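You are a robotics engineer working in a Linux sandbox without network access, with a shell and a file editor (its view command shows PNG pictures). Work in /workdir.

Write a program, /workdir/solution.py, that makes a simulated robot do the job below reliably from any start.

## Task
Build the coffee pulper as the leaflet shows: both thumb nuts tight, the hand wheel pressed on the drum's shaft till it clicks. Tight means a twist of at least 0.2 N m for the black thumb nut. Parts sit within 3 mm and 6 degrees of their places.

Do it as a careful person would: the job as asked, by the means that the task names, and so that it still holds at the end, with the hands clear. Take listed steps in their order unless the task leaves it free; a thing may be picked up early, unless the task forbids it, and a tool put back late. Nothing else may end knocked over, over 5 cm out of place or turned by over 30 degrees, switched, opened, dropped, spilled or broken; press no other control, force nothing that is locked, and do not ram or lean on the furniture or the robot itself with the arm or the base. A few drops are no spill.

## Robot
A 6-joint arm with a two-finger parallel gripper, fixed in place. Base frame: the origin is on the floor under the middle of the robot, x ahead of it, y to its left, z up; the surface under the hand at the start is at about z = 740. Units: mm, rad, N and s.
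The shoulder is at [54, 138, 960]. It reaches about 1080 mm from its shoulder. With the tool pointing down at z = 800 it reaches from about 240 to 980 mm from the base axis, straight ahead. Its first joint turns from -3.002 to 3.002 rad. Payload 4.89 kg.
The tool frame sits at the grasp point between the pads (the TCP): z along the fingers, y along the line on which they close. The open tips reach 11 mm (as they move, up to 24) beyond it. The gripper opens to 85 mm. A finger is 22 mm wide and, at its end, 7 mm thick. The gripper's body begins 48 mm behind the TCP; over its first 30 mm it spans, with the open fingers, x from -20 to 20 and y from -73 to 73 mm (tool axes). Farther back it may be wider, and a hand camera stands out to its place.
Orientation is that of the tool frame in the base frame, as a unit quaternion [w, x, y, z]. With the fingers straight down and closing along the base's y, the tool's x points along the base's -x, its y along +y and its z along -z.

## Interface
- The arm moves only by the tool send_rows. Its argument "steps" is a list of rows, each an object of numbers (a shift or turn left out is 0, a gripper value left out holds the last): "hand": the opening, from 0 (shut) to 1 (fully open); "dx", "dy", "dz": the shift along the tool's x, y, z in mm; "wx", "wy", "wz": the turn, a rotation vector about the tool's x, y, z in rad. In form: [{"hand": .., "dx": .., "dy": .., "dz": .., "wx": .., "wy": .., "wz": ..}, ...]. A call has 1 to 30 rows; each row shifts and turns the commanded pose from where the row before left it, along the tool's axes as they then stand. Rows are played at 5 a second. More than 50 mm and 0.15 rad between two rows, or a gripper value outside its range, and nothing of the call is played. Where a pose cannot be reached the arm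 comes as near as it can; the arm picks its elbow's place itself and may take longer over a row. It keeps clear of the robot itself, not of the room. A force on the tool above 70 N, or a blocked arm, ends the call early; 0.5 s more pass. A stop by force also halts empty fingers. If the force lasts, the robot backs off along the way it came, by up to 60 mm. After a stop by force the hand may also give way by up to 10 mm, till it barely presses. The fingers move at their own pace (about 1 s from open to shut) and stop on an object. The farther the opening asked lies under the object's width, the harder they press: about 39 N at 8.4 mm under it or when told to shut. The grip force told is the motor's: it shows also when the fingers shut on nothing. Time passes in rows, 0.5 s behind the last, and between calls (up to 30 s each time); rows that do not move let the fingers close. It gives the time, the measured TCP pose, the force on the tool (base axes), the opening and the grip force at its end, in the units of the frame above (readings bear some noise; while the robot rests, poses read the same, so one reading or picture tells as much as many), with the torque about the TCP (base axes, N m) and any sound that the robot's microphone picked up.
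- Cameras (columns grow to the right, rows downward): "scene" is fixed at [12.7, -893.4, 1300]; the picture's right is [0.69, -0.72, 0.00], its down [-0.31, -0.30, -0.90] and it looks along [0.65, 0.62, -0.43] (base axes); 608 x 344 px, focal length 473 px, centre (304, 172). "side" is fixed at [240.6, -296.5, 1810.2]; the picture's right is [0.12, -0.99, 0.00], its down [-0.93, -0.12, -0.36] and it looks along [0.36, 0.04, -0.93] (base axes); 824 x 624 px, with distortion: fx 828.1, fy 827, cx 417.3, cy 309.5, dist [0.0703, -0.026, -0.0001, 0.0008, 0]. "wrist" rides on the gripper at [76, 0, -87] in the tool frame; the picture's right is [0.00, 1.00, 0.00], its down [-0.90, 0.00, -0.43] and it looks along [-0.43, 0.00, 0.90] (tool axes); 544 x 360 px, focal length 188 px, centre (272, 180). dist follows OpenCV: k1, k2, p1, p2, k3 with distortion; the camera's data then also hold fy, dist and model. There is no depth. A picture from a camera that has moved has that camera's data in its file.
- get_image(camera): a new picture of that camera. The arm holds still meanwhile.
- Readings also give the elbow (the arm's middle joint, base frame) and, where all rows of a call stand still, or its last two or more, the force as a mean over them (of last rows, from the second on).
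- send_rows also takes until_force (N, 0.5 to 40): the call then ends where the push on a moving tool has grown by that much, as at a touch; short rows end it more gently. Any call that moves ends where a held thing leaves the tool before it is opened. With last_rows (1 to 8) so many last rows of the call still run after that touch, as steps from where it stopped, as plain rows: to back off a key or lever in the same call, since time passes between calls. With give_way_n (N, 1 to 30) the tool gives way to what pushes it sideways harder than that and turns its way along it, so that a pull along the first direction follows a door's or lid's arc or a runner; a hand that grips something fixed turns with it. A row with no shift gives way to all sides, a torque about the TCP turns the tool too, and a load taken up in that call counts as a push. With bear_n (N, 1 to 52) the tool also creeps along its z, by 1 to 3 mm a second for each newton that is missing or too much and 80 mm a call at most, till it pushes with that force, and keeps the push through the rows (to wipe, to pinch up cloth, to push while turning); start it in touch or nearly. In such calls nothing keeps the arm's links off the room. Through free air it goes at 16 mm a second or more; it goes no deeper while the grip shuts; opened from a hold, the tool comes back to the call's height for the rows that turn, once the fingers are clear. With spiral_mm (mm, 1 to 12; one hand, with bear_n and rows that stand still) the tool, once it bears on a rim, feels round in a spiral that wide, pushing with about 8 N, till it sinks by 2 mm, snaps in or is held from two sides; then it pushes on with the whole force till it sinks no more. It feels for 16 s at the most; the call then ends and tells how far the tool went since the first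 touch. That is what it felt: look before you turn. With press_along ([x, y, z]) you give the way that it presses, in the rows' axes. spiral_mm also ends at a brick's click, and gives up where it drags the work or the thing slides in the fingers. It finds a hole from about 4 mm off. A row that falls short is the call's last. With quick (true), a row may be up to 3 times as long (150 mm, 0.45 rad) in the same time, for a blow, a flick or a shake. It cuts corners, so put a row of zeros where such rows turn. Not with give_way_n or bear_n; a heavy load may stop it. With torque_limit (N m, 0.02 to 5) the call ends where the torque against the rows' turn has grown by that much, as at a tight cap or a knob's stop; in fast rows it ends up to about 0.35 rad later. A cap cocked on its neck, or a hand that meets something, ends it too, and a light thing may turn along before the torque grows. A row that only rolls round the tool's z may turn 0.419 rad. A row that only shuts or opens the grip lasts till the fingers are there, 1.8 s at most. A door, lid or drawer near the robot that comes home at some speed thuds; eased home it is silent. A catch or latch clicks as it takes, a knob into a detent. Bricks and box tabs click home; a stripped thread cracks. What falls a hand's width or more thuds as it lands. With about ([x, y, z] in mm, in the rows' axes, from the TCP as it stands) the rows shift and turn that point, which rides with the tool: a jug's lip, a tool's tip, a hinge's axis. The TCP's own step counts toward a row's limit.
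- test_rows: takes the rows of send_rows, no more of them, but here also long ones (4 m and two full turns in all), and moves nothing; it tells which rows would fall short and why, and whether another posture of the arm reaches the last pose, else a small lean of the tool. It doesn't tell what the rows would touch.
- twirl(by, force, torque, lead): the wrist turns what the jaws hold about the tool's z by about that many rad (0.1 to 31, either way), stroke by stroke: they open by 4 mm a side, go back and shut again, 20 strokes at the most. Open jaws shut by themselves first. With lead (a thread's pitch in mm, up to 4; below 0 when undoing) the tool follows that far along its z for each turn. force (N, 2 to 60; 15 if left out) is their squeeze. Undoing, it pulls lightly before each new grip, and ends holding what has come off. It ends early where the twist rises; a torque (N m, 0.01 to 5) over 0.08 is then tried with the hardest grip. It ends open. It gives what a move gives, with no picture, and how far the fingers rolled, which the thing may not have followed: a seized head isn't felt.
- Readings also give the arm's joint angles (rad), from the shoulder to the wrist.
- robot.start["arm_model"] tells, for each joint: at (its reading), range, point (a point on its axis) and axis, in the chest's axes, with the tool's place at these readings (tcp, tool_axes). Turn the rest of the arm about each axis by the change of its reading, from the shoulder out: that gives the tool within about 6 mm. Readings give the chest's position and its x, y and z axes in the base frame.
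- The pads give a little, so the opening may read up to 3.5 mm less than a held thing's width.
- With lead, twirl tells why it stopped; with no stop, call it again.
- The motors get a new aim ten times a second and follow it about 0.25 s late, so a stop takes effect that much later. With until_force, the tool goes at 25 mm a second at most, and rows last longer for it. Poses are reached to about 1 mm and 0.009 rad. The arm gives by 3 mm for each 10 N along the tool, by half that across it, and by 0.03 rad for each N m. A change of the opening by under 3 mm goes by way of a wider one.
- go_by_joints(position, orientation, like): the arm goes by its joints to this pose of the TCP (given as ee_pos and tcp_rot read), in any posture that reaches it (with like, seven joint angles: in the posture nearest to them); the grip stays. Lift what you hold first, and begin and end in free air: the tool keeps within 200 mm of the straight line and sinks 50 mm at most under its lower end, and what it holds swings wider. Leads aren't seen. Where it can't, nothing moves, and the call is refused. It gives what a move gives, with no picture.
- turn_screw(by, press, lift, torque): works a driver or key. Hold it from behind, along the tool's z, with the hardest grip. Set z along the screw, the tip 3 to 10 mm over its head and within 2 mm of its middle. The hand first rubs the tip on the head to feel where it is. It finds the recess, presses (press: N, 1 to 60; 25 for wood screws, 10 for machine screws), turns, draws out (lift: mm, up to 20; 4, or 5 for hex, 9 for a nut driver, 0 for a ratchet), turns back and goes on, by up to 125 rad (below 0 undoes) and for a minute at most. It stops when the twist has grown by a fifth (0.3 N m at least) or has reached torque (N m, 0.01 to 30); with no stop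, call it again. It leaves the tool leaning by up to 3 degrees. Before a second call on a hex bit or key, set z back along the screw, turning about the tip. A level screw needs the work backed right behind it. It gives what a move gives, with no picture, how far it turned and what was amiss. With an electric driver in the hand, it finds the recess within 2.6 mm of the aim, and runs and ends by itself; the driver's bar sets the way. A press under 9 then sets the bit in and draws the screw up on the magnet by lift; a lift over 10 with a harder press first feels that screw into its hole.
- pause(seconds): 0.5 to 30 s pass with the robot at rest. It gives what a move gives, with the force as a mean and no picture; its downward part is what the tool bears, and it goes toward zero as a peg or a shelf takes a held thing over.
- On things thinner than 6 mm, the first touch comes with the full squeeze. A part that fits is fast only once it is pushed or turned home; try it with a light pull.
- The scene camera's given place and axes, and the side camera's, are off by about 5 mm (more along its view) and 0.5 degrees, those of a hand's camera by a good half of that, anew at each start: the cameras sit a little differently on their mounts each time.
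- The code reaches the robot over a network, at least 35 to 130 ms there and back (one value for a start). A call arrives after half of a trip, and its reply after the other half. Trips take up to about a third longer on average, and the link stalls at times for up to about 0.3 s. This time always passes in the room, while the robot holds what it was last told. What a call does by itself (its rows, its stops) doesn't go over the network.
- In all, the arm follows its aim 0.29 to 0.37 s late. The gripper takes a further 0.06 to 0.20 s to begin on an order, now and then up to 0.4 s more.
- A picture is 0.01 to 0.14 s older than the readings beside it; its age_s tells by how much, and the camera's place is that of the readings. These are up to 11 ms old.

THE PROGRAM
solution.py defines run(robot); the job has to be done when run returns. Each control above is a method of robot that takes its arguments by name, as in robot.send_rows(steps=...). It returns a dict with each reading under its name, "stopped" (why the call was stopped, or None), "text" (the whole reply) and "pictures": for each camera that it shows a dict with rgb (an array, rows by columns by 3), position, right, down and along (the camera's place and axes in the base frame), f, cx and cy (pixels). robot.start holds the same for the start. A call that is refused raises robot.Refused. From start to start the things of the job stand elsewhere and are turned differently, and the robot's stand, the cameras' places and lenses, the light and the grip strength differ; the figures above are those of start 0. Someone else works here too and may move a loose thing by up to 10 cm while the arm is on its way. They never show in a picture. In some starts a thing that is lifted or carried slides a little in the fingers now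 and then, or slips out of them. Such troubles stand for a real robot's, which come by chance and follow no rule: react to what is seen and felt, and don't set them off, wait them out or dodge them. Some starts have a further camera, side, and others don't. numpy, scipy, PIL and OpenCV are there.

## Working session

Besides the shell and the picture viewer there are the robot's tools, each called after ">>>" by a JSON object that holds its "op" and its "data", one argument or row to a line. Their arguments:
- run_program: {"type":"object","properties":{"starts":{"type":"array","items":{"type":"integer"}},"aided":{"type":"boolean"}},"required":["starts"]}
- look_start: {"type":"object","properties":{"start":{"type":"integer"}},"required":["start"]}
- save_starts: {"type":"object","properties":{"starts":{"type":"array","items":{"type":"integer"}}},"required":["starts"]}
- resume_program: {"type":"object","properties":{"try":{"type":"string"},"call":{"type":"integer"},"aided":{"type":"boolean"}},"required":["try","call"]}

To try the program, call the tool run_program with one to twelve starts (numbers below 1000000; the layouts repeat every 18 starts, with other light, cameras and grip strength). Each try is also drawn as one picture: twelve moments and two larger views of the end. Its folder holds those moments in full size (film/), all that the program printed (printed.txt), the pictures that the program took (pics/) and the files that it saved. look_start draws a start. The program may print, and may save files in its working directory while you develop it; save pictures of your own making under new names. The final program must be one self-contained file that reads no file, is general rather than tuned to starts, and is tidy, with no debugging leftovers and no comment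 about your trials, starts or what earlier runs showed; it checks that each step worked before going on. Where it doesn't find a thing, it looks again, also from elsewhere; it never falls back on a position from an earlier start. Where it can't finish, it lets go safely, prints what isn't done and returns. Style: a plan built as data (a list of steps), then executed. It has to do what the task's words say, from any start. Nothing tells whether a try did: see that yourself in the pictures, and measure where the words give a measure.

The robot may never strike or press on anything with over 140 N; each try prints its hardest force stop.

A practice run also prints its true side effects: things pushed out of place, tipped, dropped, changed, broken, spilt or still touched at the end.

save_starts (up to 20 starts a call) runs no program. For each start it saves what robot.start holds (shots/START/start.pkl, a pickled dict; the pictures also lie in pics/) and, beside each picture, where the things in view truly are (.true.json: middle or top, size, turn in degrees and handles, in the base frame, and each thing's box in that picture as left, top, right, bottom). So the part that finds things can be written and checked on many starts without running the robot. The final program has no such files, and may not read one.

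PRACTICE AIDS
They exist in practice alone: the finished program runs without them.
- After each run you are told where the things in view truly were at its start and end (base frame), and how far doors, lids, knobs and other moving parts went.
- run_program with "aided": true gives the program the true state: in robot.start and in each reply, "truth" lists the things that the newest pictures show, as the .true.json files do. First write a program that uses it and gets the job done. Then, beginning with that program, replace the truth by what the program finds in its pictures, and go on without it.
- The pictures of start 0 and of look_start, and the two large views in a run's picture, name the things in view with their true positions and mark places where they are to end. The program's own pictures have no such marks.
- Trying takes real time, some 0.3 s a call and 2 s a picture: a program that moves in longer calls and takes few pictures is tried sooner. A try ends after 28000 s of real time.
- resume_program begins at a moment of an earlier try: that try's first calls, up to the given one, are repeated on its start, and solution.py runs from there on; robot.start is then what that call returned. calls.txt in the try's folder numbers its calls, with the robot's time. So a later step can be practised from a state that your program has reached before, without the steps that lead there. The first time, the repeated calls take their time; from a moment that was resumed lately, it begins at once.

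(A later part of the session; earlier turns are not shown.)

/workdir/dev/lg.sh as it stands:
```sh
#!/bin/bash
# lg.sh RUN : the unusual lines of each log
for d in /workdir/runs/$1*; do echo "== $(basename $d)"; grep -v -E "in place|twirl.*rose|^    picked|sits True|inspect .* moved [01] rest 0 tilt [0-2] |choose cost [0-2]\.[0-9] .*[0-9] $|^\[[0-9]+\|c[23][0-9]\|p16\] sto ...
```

>>> {"op": "run_program", "data": {
  "starts": [111,117,120,122,124,112,119,108]
}}

```text
start 111: the program ran to its end; ended at 1218 s after 495 calls; force stops 0; side effects: none; picture: runs/020_start111/film.png
truly, at the start (base frame, mm): pulper frame middle [314.0, 614.0, 799.0], turned -114.0 degrees; copper drum middle [144.0, 782.0, 777.0], turned -136.0 degrees; breast plate middle [203.0, 848.0, 785.0], turned -46.0 degrees; bean chute middle [78.0, 712.0, 769.0], turned -46.0 degrees; bearing cap middle [382.0, 478.0, 746.0], turned -124.0 degrees; bearing cap middle [440.0, 304.0, 746.0], turned -125.0 degrees; cherry hopper middle [537.0, 534.0, 778.0], turned -142.0 degrees; black thumb nut middle [698.0, 523.0, 752.0], turned -67.0 degrees; black thumb nut middle [748.0, 475.0, 752.0], turned -175.0 degrees; hand wheel middle [462.0, 392.0, 775.0], turned -45.0 degrees; right coffee pulper parts board middle [548.0, 400.0, 744.0], turned -45.0 degrees; coffee pulper leaflet middle [561.0, 783.0, 873.0], turned -43.0 degrees
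truly, at the end (base frame, mm): pulper frame middle [314.0, 614.0, 799.0], turned -114.0 degrees; copper drum middle [323.0, 591.0, 813.0], turned -25.0 degrees; breast plate middle [295.0, 623.0, 808.0], turned -115.0 degrees; bean chute middle [272.0, 634.0, 770.0], turned -114.0 degrees; bearing cap middle [302.0, 546.0, 826.0], turned 66.0 degrees; bearing cap middle [357.0, 668.0, 826.0], turned 65.0 degrees; cherry hopper middle [325.0, 610.0, 873.0], turned -114.0 degrees; black thumb nut middle [323.0, 537.0, 844.0], turned 2.0 degrees; black thumb nut middle [378.0, 659.0, 844.0], turned -115.0 degrees; hand wheel middle [283.0, 505.0, 812.0], turned 155.0 degrees; coffee pulper leaflet middle [561.0, 783.0, 873.0], turned -43.0 degrees; left coffee pulper parts board middle [134.0, 781.0, 753.0], turned -46.0 degrees; right coffee pulper parts board middle [548.0, 400.0, 744.0], turned -45.0 degrees
c196 right thumb nut: it has slipped out of the fingers
c495 pulper is built. 1516s

start 117: the program ran to its end; ended at 1213 s after 428 calls; force stops 0; side effects: none; picture: runs/020_start117/film.png
truly, at the start (base frame, mm): pulper frame middle [668.0, -270.0, 799.0], turned -74.0 degrees; copper drum middle [631.0, -33.0, 777.0], turned 180.0 degrees; breast plate middle [718.0, -27.0, 785.0], turned -90.0 degrees; bean chute middle [534.0, -36.0, 769.0], turned -90.0 degrees; bearing cap middle [446.0, -516.0, 746.0], turned -52.0 degrees; bearing cap middle [378.0, -375.0, 746.0], turned -69.0 degrees; cherry hopper middle [686.0, -501.0, 778.0], turned -90.0 degrees; black thumb nut middle [514.0, -381.0, 752.0], turned -174.0 degrees; black thumb nut middle [746.0, -407.0, 752.0], turned 162.0 degrees; hand wheel middle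 [554.0, -500.0, 775.0], turned -90.0 degrees; left coffee pulper parts board middle [622.0, -27.0, 753.0], turned -90.0 degrees
truly, at the end (base frame, mm): pulper frame middle [668.0, -270.0, 799.0], turned -74.0 degrees; copper drum middle [691.0, -281.0, 813.0], turned 16.0 degrees; breast plate middle [648.0, -276.0, 808.0], turned -74.0 degrees; bean chute middle [622.0, -284.0, 770.0], turned -74.0 degrees; bearing cap middle [705.0, -330.0, 826.0], turned 105.0 degrees; bearing cap middle [667.0, -200.0, 826.0], turned -74.0 degrees; cherry hopper middle [681.0, -267.0, 873.0], turned -74.0 degrees; black thumb nut middle [689.0, -195.0, 844.0], turned -168.0 degrees; black thumb nut middle [725.0, -324.0, 844.0], turned -164.0 degrees; hand wheel middle [716.0, -373.0, 812.0], turned 17.0 degrees; coffee pulper leaflet middle [899.0, -255.0, 873.0], turned -91.0 degrees; right coffee pulper parts board middle [620.0, -555.0, 744.0], turned -90.0 degrees
c428 pulper is built. 1706s

start 120: the program ran to its end; ended at 1718 s after 768 calls; force stops 0; side effects: none; picture: runs/020_start120/film.png
truly, at the start (base frame, mm): pulper frame middle [352.0, 458.0, 799.0], turned -139.0 degrees; copper drum middle [262.0, 770.0, 777.0], turned -139.0 degrees; breast plate middle [324.0, 832.0, 785.0], turned -49.0 degrees; bean chute middle [192.0, 703.0, 769.0], turned -49.0 degrees; bearing cap middle [787.0, 479.0, 746.0], turned 34.0 degrees; bearing cap middle [624.0, 306.0, 755.0], turned -60.0 degrees; cherry hopper middle [628.0, 485.0, 778.0], turned -45.0 degrees; black thumb nut middle [646.0, 371.0, 761.0], turned -39.0 degrees; black thumb nut middle [695.0, 351.0, 761.0], turned -67.0 degrees; hand wheel middle [476.0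, 584.0, 766.0], turned 105.0 degrees
truly, at the end (base frame, mm): pulper frame middle [352.0, 459.0, 799.0], turned -139.0 degrees; copper drum middle [351.0, 434.0, 813.0], turned -49.0 degrees; breast plate middle [338.0, 475.0, 808.0], turned -139.0 degrees; bean chute middle [321.0, 495.0, 770.0], turned -138.0 degrees; bearing cap middle [314.0, 402.0, 826.0], turned 42.0 degrees; bearing cap middle [414.0, 490.0, 826.0], turned -138.0 degrees; cherry hopper middle [361.0, 450.0, 873.0], turned -139.0 degrees; black thumb nut middle [329.0, 384.0, 844.0], turned -31.0 degrees; black thumb nut middle [429.0, 473.0, 844.0], turned -20.0 degrees; hand wheel middle [280.0, 372.0, 812.0], turned 131.0 degrees; right coffee pulper parts board middle [619.0, 400.0, 744.0], turned -45.0 degrees; left coffee pulper parts board middle [252.0, 768.0, 753.0], turned -49.0 degrees
c119 right bearing cap: it has slipped out of the fingers
c134 right bearing cap: it is not where it was
c182 right bearing cap: it has been moved
c326 left bearing cap: it is not where it was
c768 pulper is built. 2314s

start 122: the program ran to its end; ended at 1383 s after 542 calls; force stops 0; side effects: none; picture: runs/020_start122/film.png
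truly, at the start (base frame, mm): pulper frame middle [581.0, -142.0, 799.0], turned 105.0 degrees; copper drum middle [683.0, 136.0, 777.0], turned 175.0 degrees; breast plate middle [771.0, 134.0, 785.0], turned -95.0 degrees; bean chute middle [587.0, 140.0, 769.0], turned -95.0 degrees; bearing cap middle [492.0, -416.0, 746.0], turned -94.0 degrees; bearing cap middle [762.0, -222.0, 746.0], turned 121.0 degrees; cherry hopper middle [736.0, -351.0, 778.0], turned -90.0 degrees; black thumb nut middle [554.0, -358.0, 761.0], turned 175.0 degrees; black thumb nut middle [761.0, -503.0, 761.0], turned 14.0 degrees; hand wheel middle [761.0, -58.0, 766.0], turned 88.0 degrees
truly, at the end (base frame, mm): pulper frame middle [581.0, -142.0, 799.0], turned 105.0 degrees; copper drum middle [559.0, -130.0, 813.0], turned -165.0 degrees; breast plate middle [602.0, -136.0, 808.0], turned 104.0 degrees; bean chute middle [628.0, -130.0, 770.0], turned 105.0 degrees; bearing cap middle [580.0, -211.0, 826.0], turned -75.0 degrees; bearing cap middle [547.0, -81.0, 826.0], turned 105.0 degrees; cherry hopper middle [569.0, -145.0, 873.0], turned 105.0 degrees; black thumb nut middle [525.0, -87.0, 844.0], turned -126.0 degrees; black thumb nut middle [559.0, -217.0, 844.0], turned 17.0 degrees; hand wheel middle [535.0, -38.0, 812.0], turned -165.0 degrees; left coffee pulper parts board middle [675.0, 142.0, 753.0], turned -95.0 degrees; coffee pulper leaflet middle [930.0, -161.0, 873.0], turned -90.0 degrees
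c344 hopper: it has slipped out of the fingers
c411 hopper: it has slipped out of the fingers
c542 pulper is built. 1765s

start 124: the program ran to its end; ended at 1167 s after 462 calls; force stops 0; side effects: none; picture: runs/020_start124/film.png
truly, at the start (base frame, mm): pulper frame middle [453.0, 568.0, 799.0], turned 34.0 degrees; copper drum middle [309.0, 742.0, 777.0], turned -139.0 degrees; breast plate middle [371.0, 804.0, 785.0], turned -49.0 degrees; bean chute middle [239.0, 676.0, 769.0], turned -49.0 degrees; bearing cap middle [806.0, 496.0, 746.0], turned 45.0 degrees; bearing cap middle [394.0, 370.0, 746.0], turned 169.0 degrees; cherry hopper middle [630.0, 484.0, 778.0], turned -43.0 degrees; black thumb nut middle [557.0, 222.0, 752.0], turned -137.0 degrees; black thumb nut middle [750.0, 405.0, 761.0], turned 21.0 degrees; hand wheel middle [534.0, 345.0, 775.0], turned 62.0 degrees; left coffee pulper parts board middle [299.0, 741.0, 753.0], turned -49.0 degrees
truly, at the end (base frame, mm): pulper frame middle [453.0, 568.0, 799.0], turned 34.0 degrees; copper drum middle [458.0, 592.0, 813.0], turned 123.0 degrees; breast plate middle [464.0, 550.0, 808.0], turned 34.0 degrees; bean chute middle [480.0, 527.0, 770.0], turned 33.0 degrees; bearing cap middle [387.0, 546.0, 826.0], turned 33.0 degrees; bearing cap middle [498.0, 620.0, 826.0], turned -146.0 degrees; cherry hopper middle [446.0, 578.0, 873.0], turned 34.0 degrees; black thumb nut middle [376.0, 564.0, 844.0], turned -101.0 degrees; black thumb nut middle [487.0, 638.0, 844.0], turned -32.0 degrees; hand wheel middle [537.0, 644.0, 812.0], turned 124.0 degrees; coffee pulper leaflet middle [647.0, 746.0, 873.0], turned -45.0 degrees; left coffee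 pulper parts board middle [299.0, 741.0, 753.0], turned -49.0 degrees
c462 pulper is built. 1403s

start 112: the program ran to its end; ended at 1425 s after 594 calls; force stops 0; side effects: none; picture: runs/020_start112/film.png
truly, at the start (base frame, mm): pulper frame middle [320.0, 617.0, 799.0], turned 48.0 degrees; copper drum middle [166.0, 841.0, 777.0], turned -135.0 degrees; breast plate middle [224.0, 907.0, 785.0], turned -45.0 degrees; bean chute middle [100.0, 770.0, 769.0], turned -45.0 degrees; bearing cap middle [588.0, 398.0, 755.0], turned -168.0 degrees; bearing cap middle [496.0, 277.0, 746.0], turned -159.0 degrees; cherry hopper middle [540.0, 595.0, 778.0], turned -53.0 degrees; black thumb nut middle [564.0, 492.0, 761.0], turned 143.0 degrees; black thumb nut middle [434.0, 356.0, 752.0], turned 44.0 degrees; hand wheel middle [365.0, 448.0, 774.0], turned 117.0 degrees
truly, at the end (base frame, mm): pulper frame middle [320.0, 617.0, 799.0], turned 48.0 degrees; copper drum middle [319.0, 641.0, 813.0], turned 138.0 degrees; breast plate middle [336.0, 602.0, 808.0], turned 48.0 degrees; bean chute middle [355.0, 584.0, 770.0], turned 48.0 degrees; bearing cap middle [352.0, 679.0, 826.0], turned -132.0 degrees; bearing cap middle [261.0, 579.0, 826.0], turned -133.0 degrees; cherry hopper middle [311.0, 626.0, 873.0], turned 48.0 degrees; black thumb nut middle [336.0, 693.0, 844.0], turned 146.0 degrees; black thumb nut middle [246.0, 594.0, 844.0], turned 61.0 degrees; hand wheel middle [382.0, 711.0, 812.0], turned -42.0 degrees; coffee pulper leaflet middle [529.0, 890.0, 873.0], turned -46.0 degrees; left coffee pulper parts board middle [155.0, 840.0, 753.0], turned -45.0 degrees
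c321 bean chute: it has been moved
c494 hand wheel: it has slipped out of the fingers
c594 pulper is built. 1804s

start 119: the program ran to its end; ended at 1481 s after 561 calls; force stops 0; side effects: none; picture: runs/020_start119/film.png
truly, at the start (base frame, mm): pulper frame middle [755.0, -422.0, 799.0], turned 74.0 degrees; copper drum middle [913.0, -206.0, 777.0], turned 137.0 degrees; breast plate middle [981.0, -261.0, 785.0], turned -133.0 degrees; bean chute middle [840.0, -143.0, 769.0], turned -133.0 degrees; bearing cap middle [518.0, -353.0, 746.0], turned -139.0 degrees; bearing cap middle [712.0, -582.0, 746.0], turned 70.0 degrees; cherry hopper middle [626.0, -627.0, 778.0], turned -135.0 degrees; black thumb nut middle [617.0, -792.0, 752.0], turned 6.0 degrees; black thumb nut middle [553.0, -570.0, 761.0], turned 4.0 degrees; hand wheel middle [402.0, -514.0, 771.0], turned -79.0 degrees
truly, at the end (base frame, mm): pulper frame middle [755.0, -422.0, 799.0], turned 74.0 degrees; copper drum middle [742.0, -401.0, 813.0], turned -16.0 degrees; breast plate middle [774.0, -429.0, 808.0], turned 74.0 degrees; bean chute middle [800.0, -435.0, 770.0], turned 75.0 degrees; bearing cap middle [755.0, -352.0, 826.0], turned -106.0 degrees; bearing cap middle [718.0, -481.0, 826.0], turned 74.0 degrees; cherry hopper middle [743.0, -418.0, 873.0], turned 74.0 degrees; black thumb nut middle [698.0, -476.0, 844.0], turned -127.0 degrees; black thumb nut middle [734.0, -347.0, 844.0], turned 42.0 degrees; hand wheel middle [767.0, -309.0, 812.0], turned -16.0 degrees; left coffee pulper parts board middle [911.0, -195.0, 753.0], turned -133.0 degrees; coffee pulper leaflet middle [909.0, -632.0, 873.0], turned -131.0 degrees
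c320 breast plate: it does not go in
c487 hand wheel: it has been moved
c561 pulper is built. 2021s

start 108: the program ran to its end; ended at 1258 s after 515 calls; force stops 0; side effects: none; picture: runs/020_start108/film.png
truly, at the start (base frame, mm): pulper frame middle [569.0, -200.0, 799.0], turned 36.0 degrees; copper drum middle [651.0, 49.0, 777.0], turned -175.0 degrees; breast plate middle [738.0, 62.0, 785.0], turned -85.0 degrees; bean chute middle [556.0, 37.0, 769.0], turned -85.0 degrees; bearing cap middle [750.0, -260.0, 746.0], turned 38.0 degrees; bearing cap middle [627.0, -578.0, 755.0], turned -102.0 degrees; cherry hopper middle [767.0, -556.0, 778.0], turned 24.0 degrees; black thumb nut middle [517.0, -452.0, 752.0], turned 144.0 degrees; black thumb nut middle [539.0, -366.0, 752.0], turned 42.0 degrees; hand wheel middle [609.0, -446.0, 775.0], turned -93.0 degrees; yellow face cloth middle [706.0, 263.0, 760.0], its own corners [[608.0, 277.0, 743.0], [685.0, 205.0, 743.0], [879.0, 282.0, 743.0], [675.0, 373.0, 745.0]], 34% lying open; left coffee pulper parts board middle [642.0, 54.0, 753.0], turned -85.0 degrees
truly, at the end (base frame, mm): pulper frame middle [568.0, -199.0, 799.0], turned 36.0 degrees; copper drum middle [571.0, -175.0, 813.0], turned 126.0 degrees; breast plate middle [582.0, -216.0, 808.0], turned 36.0 degrees; bean chute middle [597.0, -239.0, 770.0], turned 37.0 degrees; bearing cap middle [613.0, -146.0, 826.0], turned 36.0 degrees; bearing cap middle [504.0, -224.0, 826.0], turned 36.0 degrees; cherry hopper middle [560.0, -190.0, 873.0], turned 36.0 degrees; black thumb nut middle [491.0, -207.0, 844.0], turned 42.0 degrees; black thumb nut middle [599.0, -128.0, 844.0], turned 23.0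 degrees; hand wheel middle [648.0, -119.0, 812.0], turned 127.0 degrees; coffee pulper leaflet middle [927.0, -107.0, 873.0], turned -88.0 degrees; left coffee pulper parts board middle [643.0, 54.0, 753.0], turned -85.0 degrees
c411 hand wheel: it has slipped out of the fingers
c515 pulper is built. 1597s
```

```bash
cd /workdir && dev/lg.sh 020 150
```

```text
== 020_start108
[68|c42|p16] stock bo[643,54,744]0.70 bo[673,-503,744]0.60 dr[652,49,776]0.61 ho[767,-556,778]0.55 pl[738,62,785]0.60 wh[610,-446,775]0.62 ch[556,37,7
    choose cost 3.0 w64 g1.5 lean 0>0 
 ! c112 219.8 SPIRAL-sank   [-1,0,1] 63.9
    choose cost 3.0 w64 g1.5 lean 0>0 
 ! c189 344.5 SPIRAL-sank   [0,1,0] 25.5
    p63 SLID [-0.1,0.2,1.6][0,0.3,0]  was 
 ! c326 893.0 SPIRAL-sank   [1,0,0] 56.0
[893|c326|p83]  push  -> [-1,0.3,5] F [1,0,0] False
 ! c337 914.2 SPIRAL-sank   [-1,0,0] 56.0
    p93 SLID [0.7,0.4,5][-0.1,-1.7,-0.2]  was 
    choose cost 3.6 w18 g0.4 lean 45>60 
 ! c410 1034.0 LEFT   [-1,-1,0] 0.0
## the hand wheel: it has slipped out of the fingers
    p109 tumbled? wheel 0.59 n2218 pics 7 [610,-446,775] 
[1069|c428|p109] inspect wheel [609,-446,775] 0.59 moved 27 rest 0 tilt 0 TUMBLED 
[1132|c462|p118] stock  bare 196
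    p125 tumbled? wheel 0.58 n2382 pics 7 [610,-445,775] 
    choose cost 3.6 w18 g0.4 lean 45>60 
 ! c504 1239.5 touch snap  [0,2,0] 18.1
    p132 frame [-0.7,-0.5,0][0,0,0.3] 
## The pulper is built.
== 020_start111
    choose cost 1.9 w14 g1.0 lean 0>0 VIA [104,404,740]
    choose cost 3.4 w64 g0.8 lean 0>0 
 ! c169 330.6 SPIRAL-sank   [-1,0,1] 64.1
 ! c195 372.9 LEFT   [-1,-1,-2] 0.0
## the right thumb nut: it has slipped out of the fingers
    p64 tumbled? nut 0.33 n247 pics 7 [544,485,753] 
[400|c212|p64] inspect nut [659,546,752] 0.57 moved 142 rest 0 tilt 0 TUMBLED 
[447|c234|p73] stock  bare 202
    p80 tumbled? nut 0.64 n560 pics 7 [659,546,752] 
 ! c275 542.2 SPIRAL-sank   [0,-1,1] 26.7
    p113 frame [0.1,0.9,0][0,0,-0.1] 
 ! c408 1076.4 SPIRAL-sank   [0,1,1] 55.9
    p123 frame [-0.3,-0.9,0][0,0,-0.3] 
 ! c486 1201.0 touch snap  [0,-2,-5] 18.0
[1201|c486|p134]  push  -> [-0.8,0,-0.4] F [2,0,-5] True
## The pulper is built.
== 020_start112
## the bean chute: it has been moved
[903|c347|p89] stock ch[174,768,769]0.60 bare 191
    p105 SLID [0,0,5.7][-0.3,0.1,0]  was 
[1070|c438|p112] inspect wheel [364,447,774] 0.69 moved 0 rest 0 tilt 10 
    choose cost 0.5 w18 g0.1 lean 18>15 VIA [336,602,902]
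    choose cost 6.0 w10 g0.2 lean 90>60 
    p121 SLID [-0.1,-0.1,8.4][0.4,0.1,-0.1]  was 
    p121 frame [-0.6,0.6,0][0,0,0.2] 
    p122 SLID [-3.4,-0.1,2][0.3,-0.7,-0.1]  was 
 ! c493 1179.4 LEFT   [1,-1,0] 0.1
## the hand wheel: it has slipped out of the fingers
    p129 tumbled? wheel 0.55 n1627 pics 7 [400,714,795] 
[1207|c509|p129] inspect wheel [400,714,795] 0.55 moved 32 rest 1 tilt 90 TUMBLED 
[1282|c541|p139] stock  bare 216
    p146 tumbled? wheel 0.59 n1390 pics 7 [400,714,795] 
[1328|c558|p146] inspect wheel [400,714,795] 0.59 moved 0 rest 1 tilt 91 TUMBLED 
    choose cost 5.1 w10 g1.1 lean 46>45 
    p149 frame [-0.6,1,0][0,0,0.1] 
 ! c583 1405.4 touch snap  [4,0,2] 10.0
    p153 frame [0.6,-1.5,0][0,0,-0.1] 
## The pulper is built.
== 020_start117
 ! c58 140.9 SPIRAL-sank   [0,0,-2] 56.3
    p36 tumbled? cap 0.50 n1357 pics 10 [446,-515,746] 
    choose cost 3.3 w64 g1.5 lean 0>0 
    p53 tumbled? cap 0.46 n1409 pics 10 [379,-375,746] 
 ! c164 378.1 SPIRAL-sank   [0,-1,0] 63.9
    p90 tumbled? plate 0.59 n1678 pics 10 [719,-26,785] 
    p93 frame [0.9,-0.1,0][0,0,-0.2] 
    p117 tumbled? hopper 0.46 n5289 pics 10 [687,-501,778] 
    choose cost 3.1 w18 g0.4 lean 55>35 
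 ! c419 1198.3 touch snap  [-1,0,-3] 18.1
## The pulper is built.
== 020_start119
    choose cost 4.4 w56 g1.2 lean 30>41 
[179|c65|p23]  push  -> [0.3,0.3,-5.1] F [0,0,-5] True
    choose cost 3.7 w14 g2.5 lean 0>0 VIA [564,-132,740]
    choose cost 3.1 w64 g1.5 lean 0>0 
    p48 frame [-0.8,0.1,0][0,0,-0.1] 
[609|c208|p65] inspect nut [616,-792,752] 0.53 moved 0 rest 1 tilt 0 
    choose cost 4.7 w14 g1.8 lean 30>60 VIA [550,-182,753]
[674|c230|p71] inspect nut [540,-191,753] 0.43 moved 4 rest 2 tilt 0 
    choose cost 4.1 w26 g1.4 lean 45>45 
    p74 SLID [0,0.1,1.9][0,0.1,0]  was 
 ! c252 724.1 SPIRAL-sank   [0,-1,2] 26.7
    choose cost 3.8 w10 g1.2 lean 30>30 
    p84 frame [-0.9,0,0][0,0,-0.3] 
 ! c303 976.5 SPIRAL-sank   [0,1,0] 10.1
[976|c303|p85]  push  -> [7.9,0.7,32.7] F [1,0,0] False
 ! c313 997.5 SPIRAL-sank   [-1,1,0] 10.1
[998|c313|p86]  push  -> [2.9,-0.7,28.7] F [0,1,0] False
    p87 SLID [1.8,-0.6,-0.6][-0.4,-7.1,-0.3]  was 
 ! c319 1013.1 SPIRAL-sank   [0,0,1] 10.1
[1013|c319|p87]  push  -> [2.4,-0.7,17.9] F [0,1,1] False
## the breast plate: it does not go in
[1072|c352|p97] stock  bare 207
 ! c383 1140.0 SPIRAL-sank   [-1,1,-2] 10.0
    p113 frame [-0.9,-0.1,0][0,0,-0.3] 
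 ! c421 1216.0    [0,4,5] 56.3
[1216|c421|p114]  push  -> [-4.4,-10.4,8] F [3,1,5] False
    p115 frame [-0.3,-0.3,0][0,0,1.3] 
    p118 frame [0.8,0.5,0][0,0,-0.9] 
    p124 frame [0.9,0.2,0][0,0,-0.4] 
    p125 SLID [-1.3,-1,0][0.1,0,0]  was 
[1328|c485|p131] inspect wheel [401,-514,772] 0.63 moved 0 rest 0 tilt 6 
## the hand wheel: it has been moved
[1380|c517|p142] stock wh[381,-461,766]0.58 bare 188
    p148 SLID [1.9,0.1,-0.1][-0.2,-3.4,0.2]  was 
 ! c550 1461.2 touch snap  [2,2,0] 18.1
    p152 frame [-0.9,-0.2,0][0,0,-0.4] 
## The pulper is built.
== 020_start120
[75|c46|p16] stock bo[252,769,744]0.71 bo[618,401,744]0.66 dr[262,771,776]0.54 ho[628,485,778]0.53 pl[324,833,785]0.58 wh[476,585,767]0.62 ch[192,704,
 ! c91 181.6 SPIRAL-sank   [0,0,-4] 55.6
[182|c91|p23]  push  -> [-2.4,1.6,2.9] F [0,0,-5] True
 ! c118 229.3 LEFT thud  [0,0,-1] 0.1
## the right bearing cap: it has slipped out of the fingers
    p39 tumbled? cap -0.04 n391 pics 7 [291,400,760] 
## the right bearing cap: it is not where it was
[326|c166|p48] stock  bare 221
## the right bearing cap: it has been moved
[426|c220|p62] stock ca[711,522,746]0.55 bare 225
    choose cost 2.4 w64 g0.2 lean 0>0 VIA [582,89,740]
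    p85 tumbled? cap 0.00 n446 pics 7 [345,463,781] 
## the left bearing cap: it is not where it was
[686|c362|p94] stock  bare 221
    p101 tumbled? cap 0.59 n470 pics 7 [463,442,776] 
[747|c383|p101] inspect cap [463,442,776] 0.59 moved 115 rest 1 tilt 94 TUMBLED 
    choose cost 3.3 w14 g1.1 lean 48>15 VIA [582,89,740]
 ! c438 870.0 SPIRAL-sank   [1,1,0] 64.1
 ! c488 946.0 SPIRAL-sank   [0,0,1] 25.8
 ! c546 1205.1 SPIRAL-sank   [0,1,0] 26.1
 ! c602 1460.7 SPIRAL-sank   [0,1,-2] 9.9
    p160 frame [-0.3,-0.7,0][0,0,-0.3] 
    p161 SLID [0.5,0,1.9][-0.9,0.2,0]  was 
[1642|c726|p167] inspect wheel [475,585,766] 0.62 moved 2 rest 0 tilt 0 
    choose cost 3.0 w18 g0.4 lean 45>60 
    p170 frame [0.4,-0.9,0][0,0,-0.1] 
 ! c757 1698.9 SPIRAL-sank snap  [-1,-1,-1] 17.9
    p174 frame [-0.6,0.8,0][0,0,0.2] 
## The pulper is built.
== 020_start122
    p33 SLID [-1.2,0,1.6][0,5.2,0]  was 
 ! c228 564.1 SPIRAL-sank   [-1,0,0] 27.1
 ! c343 911.8 LEFT   [0,0,-2] 0.0
## the hopper: it has slipped out of the fingers
    p98 tumbled? hopper 0.58 n3813 pics 7 [728,-349,778] 
[940|c359|p98] inspect hopper [728,-349,778] 0.58 moved 13 rest 0 tilt 0 TUMBLED 
[991|c379|p107] stock  bare 211
    p114 tumbled? hopper 0.59 n3330 pics 7 [728,-349,778] 
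 ! c410 1087.1 LEFT   [0,0,0] 0.3
## the hopper: it has slipped out of the fingers
    p124 tumbled? hopper 0.63 n2416 pics 7 [579,-149,879] 
[1119|c426|p124] inspect hopper [579,-149,879] 0.63 moved 110 rest 0 tilt 10 TUMBLED 
[1184|c449|p134] stock  bare 231
    p141 tumbled? hopper 0.63 n3602 pics 7 [579,-149,879] 
[1229|c464|p141] inspect hopper [579,-149,879] 0.63 moved 0 rest 0 tilt 10 TUMBLED 
    p144 frame [-0.8,0.7,0][0,0,-0.1] 
    p154 frame [-0.6,0.5,0][0,0,0.2] 
 ! c533 1367.9 touch snap  [0,1,-4] 18.1
## The pulper is built.
== 020_start124
[71|c42|p16] stock bo[298,741,744]0.67 bo[654,364,744]0.46 dr[309,742,776]0.51 ho[629,483,778]0.46 pl[371,804,785]0.53 wh[534,345,776]0.56 ch[239,675,
    p36 tumbled? cap 0.55 n1343 pics 10 [393,369,746] 
    choose cost 5.0 w64 g1.5 lean 0>0 
    p89 frame [-0.2,-0.9,0][0,0,-0.1] 
    choose cost 0.2 w18 g0.0 lean 5>5 VIA [465,549,902]
    choose cost 6.0 w10 g0.2 lean 90>60 
    p116 frame [-0.7,-0.5,0][0,0,0.5] 
 ! c453 1148.4 touch snap  [1,1,-2] 10.1
## The pulper is built.
```

View /workdir/runs/020_start120/film.png

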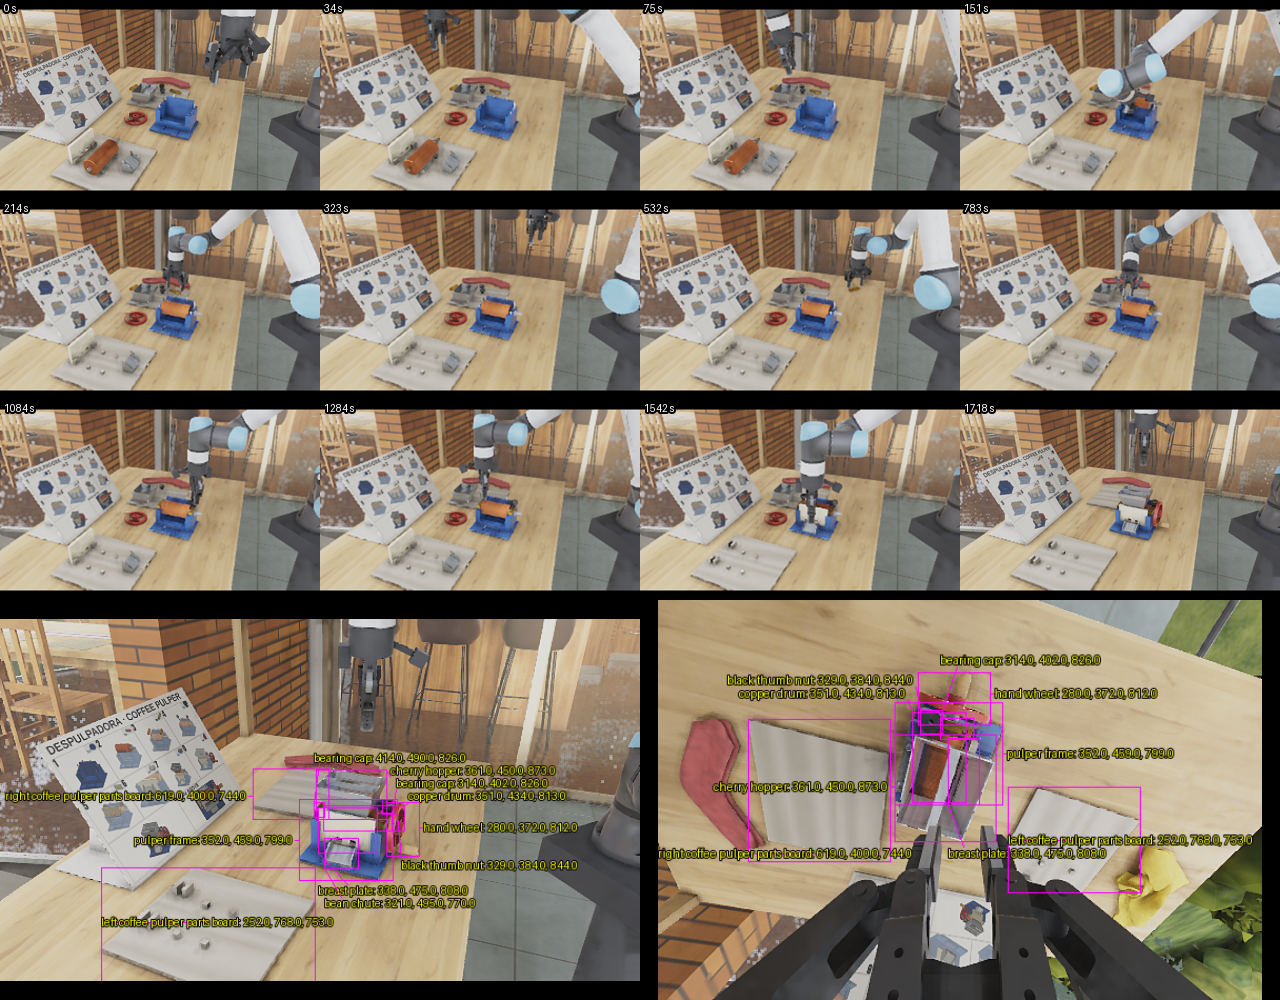

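```bash
cd /workdir && ls runs/020_start117 | grep -v pkl | head; for d in runs/020_* runs/017_*; do echo "$(basename $d): $(grep -m1 stock $d/log.txt | grep -oE '[a-z]{2}\[[^]]*\][0-9.]+' | sed -E 's/\[.*\]//' | tr '\n' ' ') | $(grep inspect $d/log.txt | sed -E 's/.*inspect ([a-z]{2})[a-z]* \[[^]]*\] ([0-9.]+).*/\1\2/' | tr '\n' ' ') | $(grep ' sits ' $d/log.txt | sed -E 's/.*sits (T|F)[a-z]* ([0-9.-]+)\/.*/\1\2/' | tr '\n' ' ')"; done | sed 's/0\././g'
```

```text
calls.txt
film
film.png
log.txt
pics
printed.txt
solution.py
020_start108: bo.70 bo.60 dr.61 ho.55 pl.60 wh.62 ch.67 ca.63 ca.54 nu.66 nu.61  | dr.58 ca.61 ca.60 nu.53 nu.56 pl.71 ch.64 ho.58 wh.61 wh.59 wh.58  | T.57 T.60 T.61 T.46 T.53 T.81 T.66 T.55 T.60 
020_start111: bo.71 bo.57 dr.58 ho.49 pl.59 wh.62 ch.54 ca.50 ca.47 nu.70 nu.69  | dr.54 ca.51 ca.63 ca.64 nu.62 nu.57 nu.63 nu.61 pl.65 ch.71 ho.58 wh.59  | T.57 T.62 T.50 T.51 T.58 T.71 T.73 T.61 T.56 
020_start112: bo.71 bo.52 dr.63 ho.58 pl.60 wh.65 ch.62 ca.60 ca.41 nu.76 nu.67  | dr.62 ca.66 ca.57 nu.70 nu.58 pl.71 ch.77 ch.71 ho.64 wh.69 wh.64 wh.55 wh.59  | T.56 T.64 T.65 T.58 T.57 T.81 T.62 T.61 T.49 
020_start117: bo.66 bo.54 dr.50 ho.38 pl.49 wh.51 ch.54 ca.39 ca.36 nu.64 nu.48  | dr.49 ca.49 ca.46 nu.45 nu.56 pl.56 ch.55 ho.46 wh.56  | T.45 T.49 T.46 T.47 T.43 T.67 T.55 T.45 T.34 
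020_start119: bo.72 bo.59 dr.58 ho.47 pl.53 wh.61 ch.59 ca.61 ca.52 nu.56 nu.56  | dr.58 ca.64 ca.58 ca.65 nu.48 nu.53 nu.43 pl.58 pl.71 ch.66 ho.57 wh.63 wh.59  | T.54 T.60 T.67 T.52 T.50 T.72 T.60 T.58 T.56 
020_start120: bo.71 bo.66 dr.54 ho.53 pl.58 wh.62 ch.59 ca.65 ca.61 nu.71 nu.65  | dr.55 ca.69 ca.74 ca.75 ca.55 ca.59 ca.64 nu.59 nu.59 pl.72 ch.73 ho.58 wh.62  | T.37 T.62 T.53 T.56 T.55 T.76 T.74 T.63 T.52 
020_start122: bo.74 bo.62 dr.62 ho.55 pl.62 wh.65 ch.62 ca.66 ca.56 nu.67 nu.64  | dr.58 ca.62 ca.68 nu.54 nu.55 pl.67 ch.69 ho.60 ho.58 ho.59 ho.63 ho.63 wh.61  | T.58 T.61 T.68 T.58 T.53 T.79 T.76 T.59 T.60 
020_start124: bo.67 bo.46 dr.51 ho.46 pl.53 wh.56 ch.54 ca.57 ca.47 nu.64 nu.62  | dr.51 ca.52 ca.57 nu.52 nu.55 pl.61 ch.65 ho.52 wh.55 wh.57  | T.46 T.50 T.64 T.50 T.51 T.71 T.51 T.53 T.43 
017_start10: bo.77 bo.59 dr.62 ho.58 pl.62 wh.65 ch.63 ca.60 ca.57 nu.65 nu.64  | dr.59 ca.68 ca.67 nu.57 nu.60 pl.63 ch.69 ho.60 wh.67  | T.52 T.61 T.64 T.59 T.53 T.71 T.72 T.62 T.58 
017_start13: bo.70 bo.54 dr.54 ho.47 pl.57 wh.61 ch.54 ca.57 ca.40 nu.65 nu.43  | dr.55 ca.54 ca.63 nu.65 nu.36 pl.65 ch.72 ho.60 wh.59  | T.51 T.58 T.57 T.54 T.52 T.75 T.68 T.60 T.53 
017_start15: bo.81 bo.50 dr.60 ho.49 pl.62 wh.59 ch.58 ca.48 ca.33 nu.63 nu.56  | dr.55 ca.56 ca.31 ca.57 ca.59 nu.54 nu.53 pl.65 ch.66 ho.53 ho.52 wh.59 wh.56  | T.58 T.51 T.58 T.57 T.46 T.75 T.60 T.56 T.45 
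017_start2: bo.71 bo.59 dr.58 ho.48 pl.57 wh.62 ch.60 ca.59 ca.56 nu.64 nu.62  | dr.53 ca.57 ca.60 nu.59 nu.52 pl.64 ch.68 ho.57 wh.61  | T.47 T.59 T.58 T.58 T.53 T.72 T.71 T.55 T.55 
017_start4: bo.70 bo.51 dr.57 ho.48 pl.55 wh.62 ch.56 ca.54 ca.32 nu.64 nu.62  | dr.53 ca.58 ca.47 nu.55 nu.52 pl.64 ch.70 ho.57 wh.60 wh.57  | T.51 T.58 T.63 T.50 T.53 T.73 T.59 T.59 
017_start5: bo.72 bo.41 dr.52 ho.43 pl.57 wh.60 ch.50 ca.42 ca.41 nu.62 nu.51  | dr.52 ca.53 ca.50 ca.54 nu.49 nu.45 pl.66 ch.62 ho.49 wh.54 wh.50  | T.58 T.54 T.64 T.48 T.46 T.69 T.64 T.50 T.34 
017_start6: bo.76 bo.54 dr.61 ho.44 pl.59 wh.58 ch.57 ca.52 ca.39 nu.67 nu.62  | dr.58 ca.63 ca.58 ca.51 ca.50 ca.54 nu.63 nu.51 pl.69 ch.62 ho.54 wh.58 wh.57  | T.61 T.60 T.63 T.51 T.52 T.75 T.68 T.59 T.40 
017_start7: bo.68 bo.62 dr.61 ho.51 pl.65 wh.62 ch.62 ca.53 ca.50 nu.72 nu.72  | dr.61 ca.63 ca.61 nu.61 nu.61 pl.70 ch.70 ch.71 ch.69 ho.57 ho.57 wh.62  | T.56 T.62 T.67 T.53 T.56 T.67 F.44 T.70 T.61 T.63 
```

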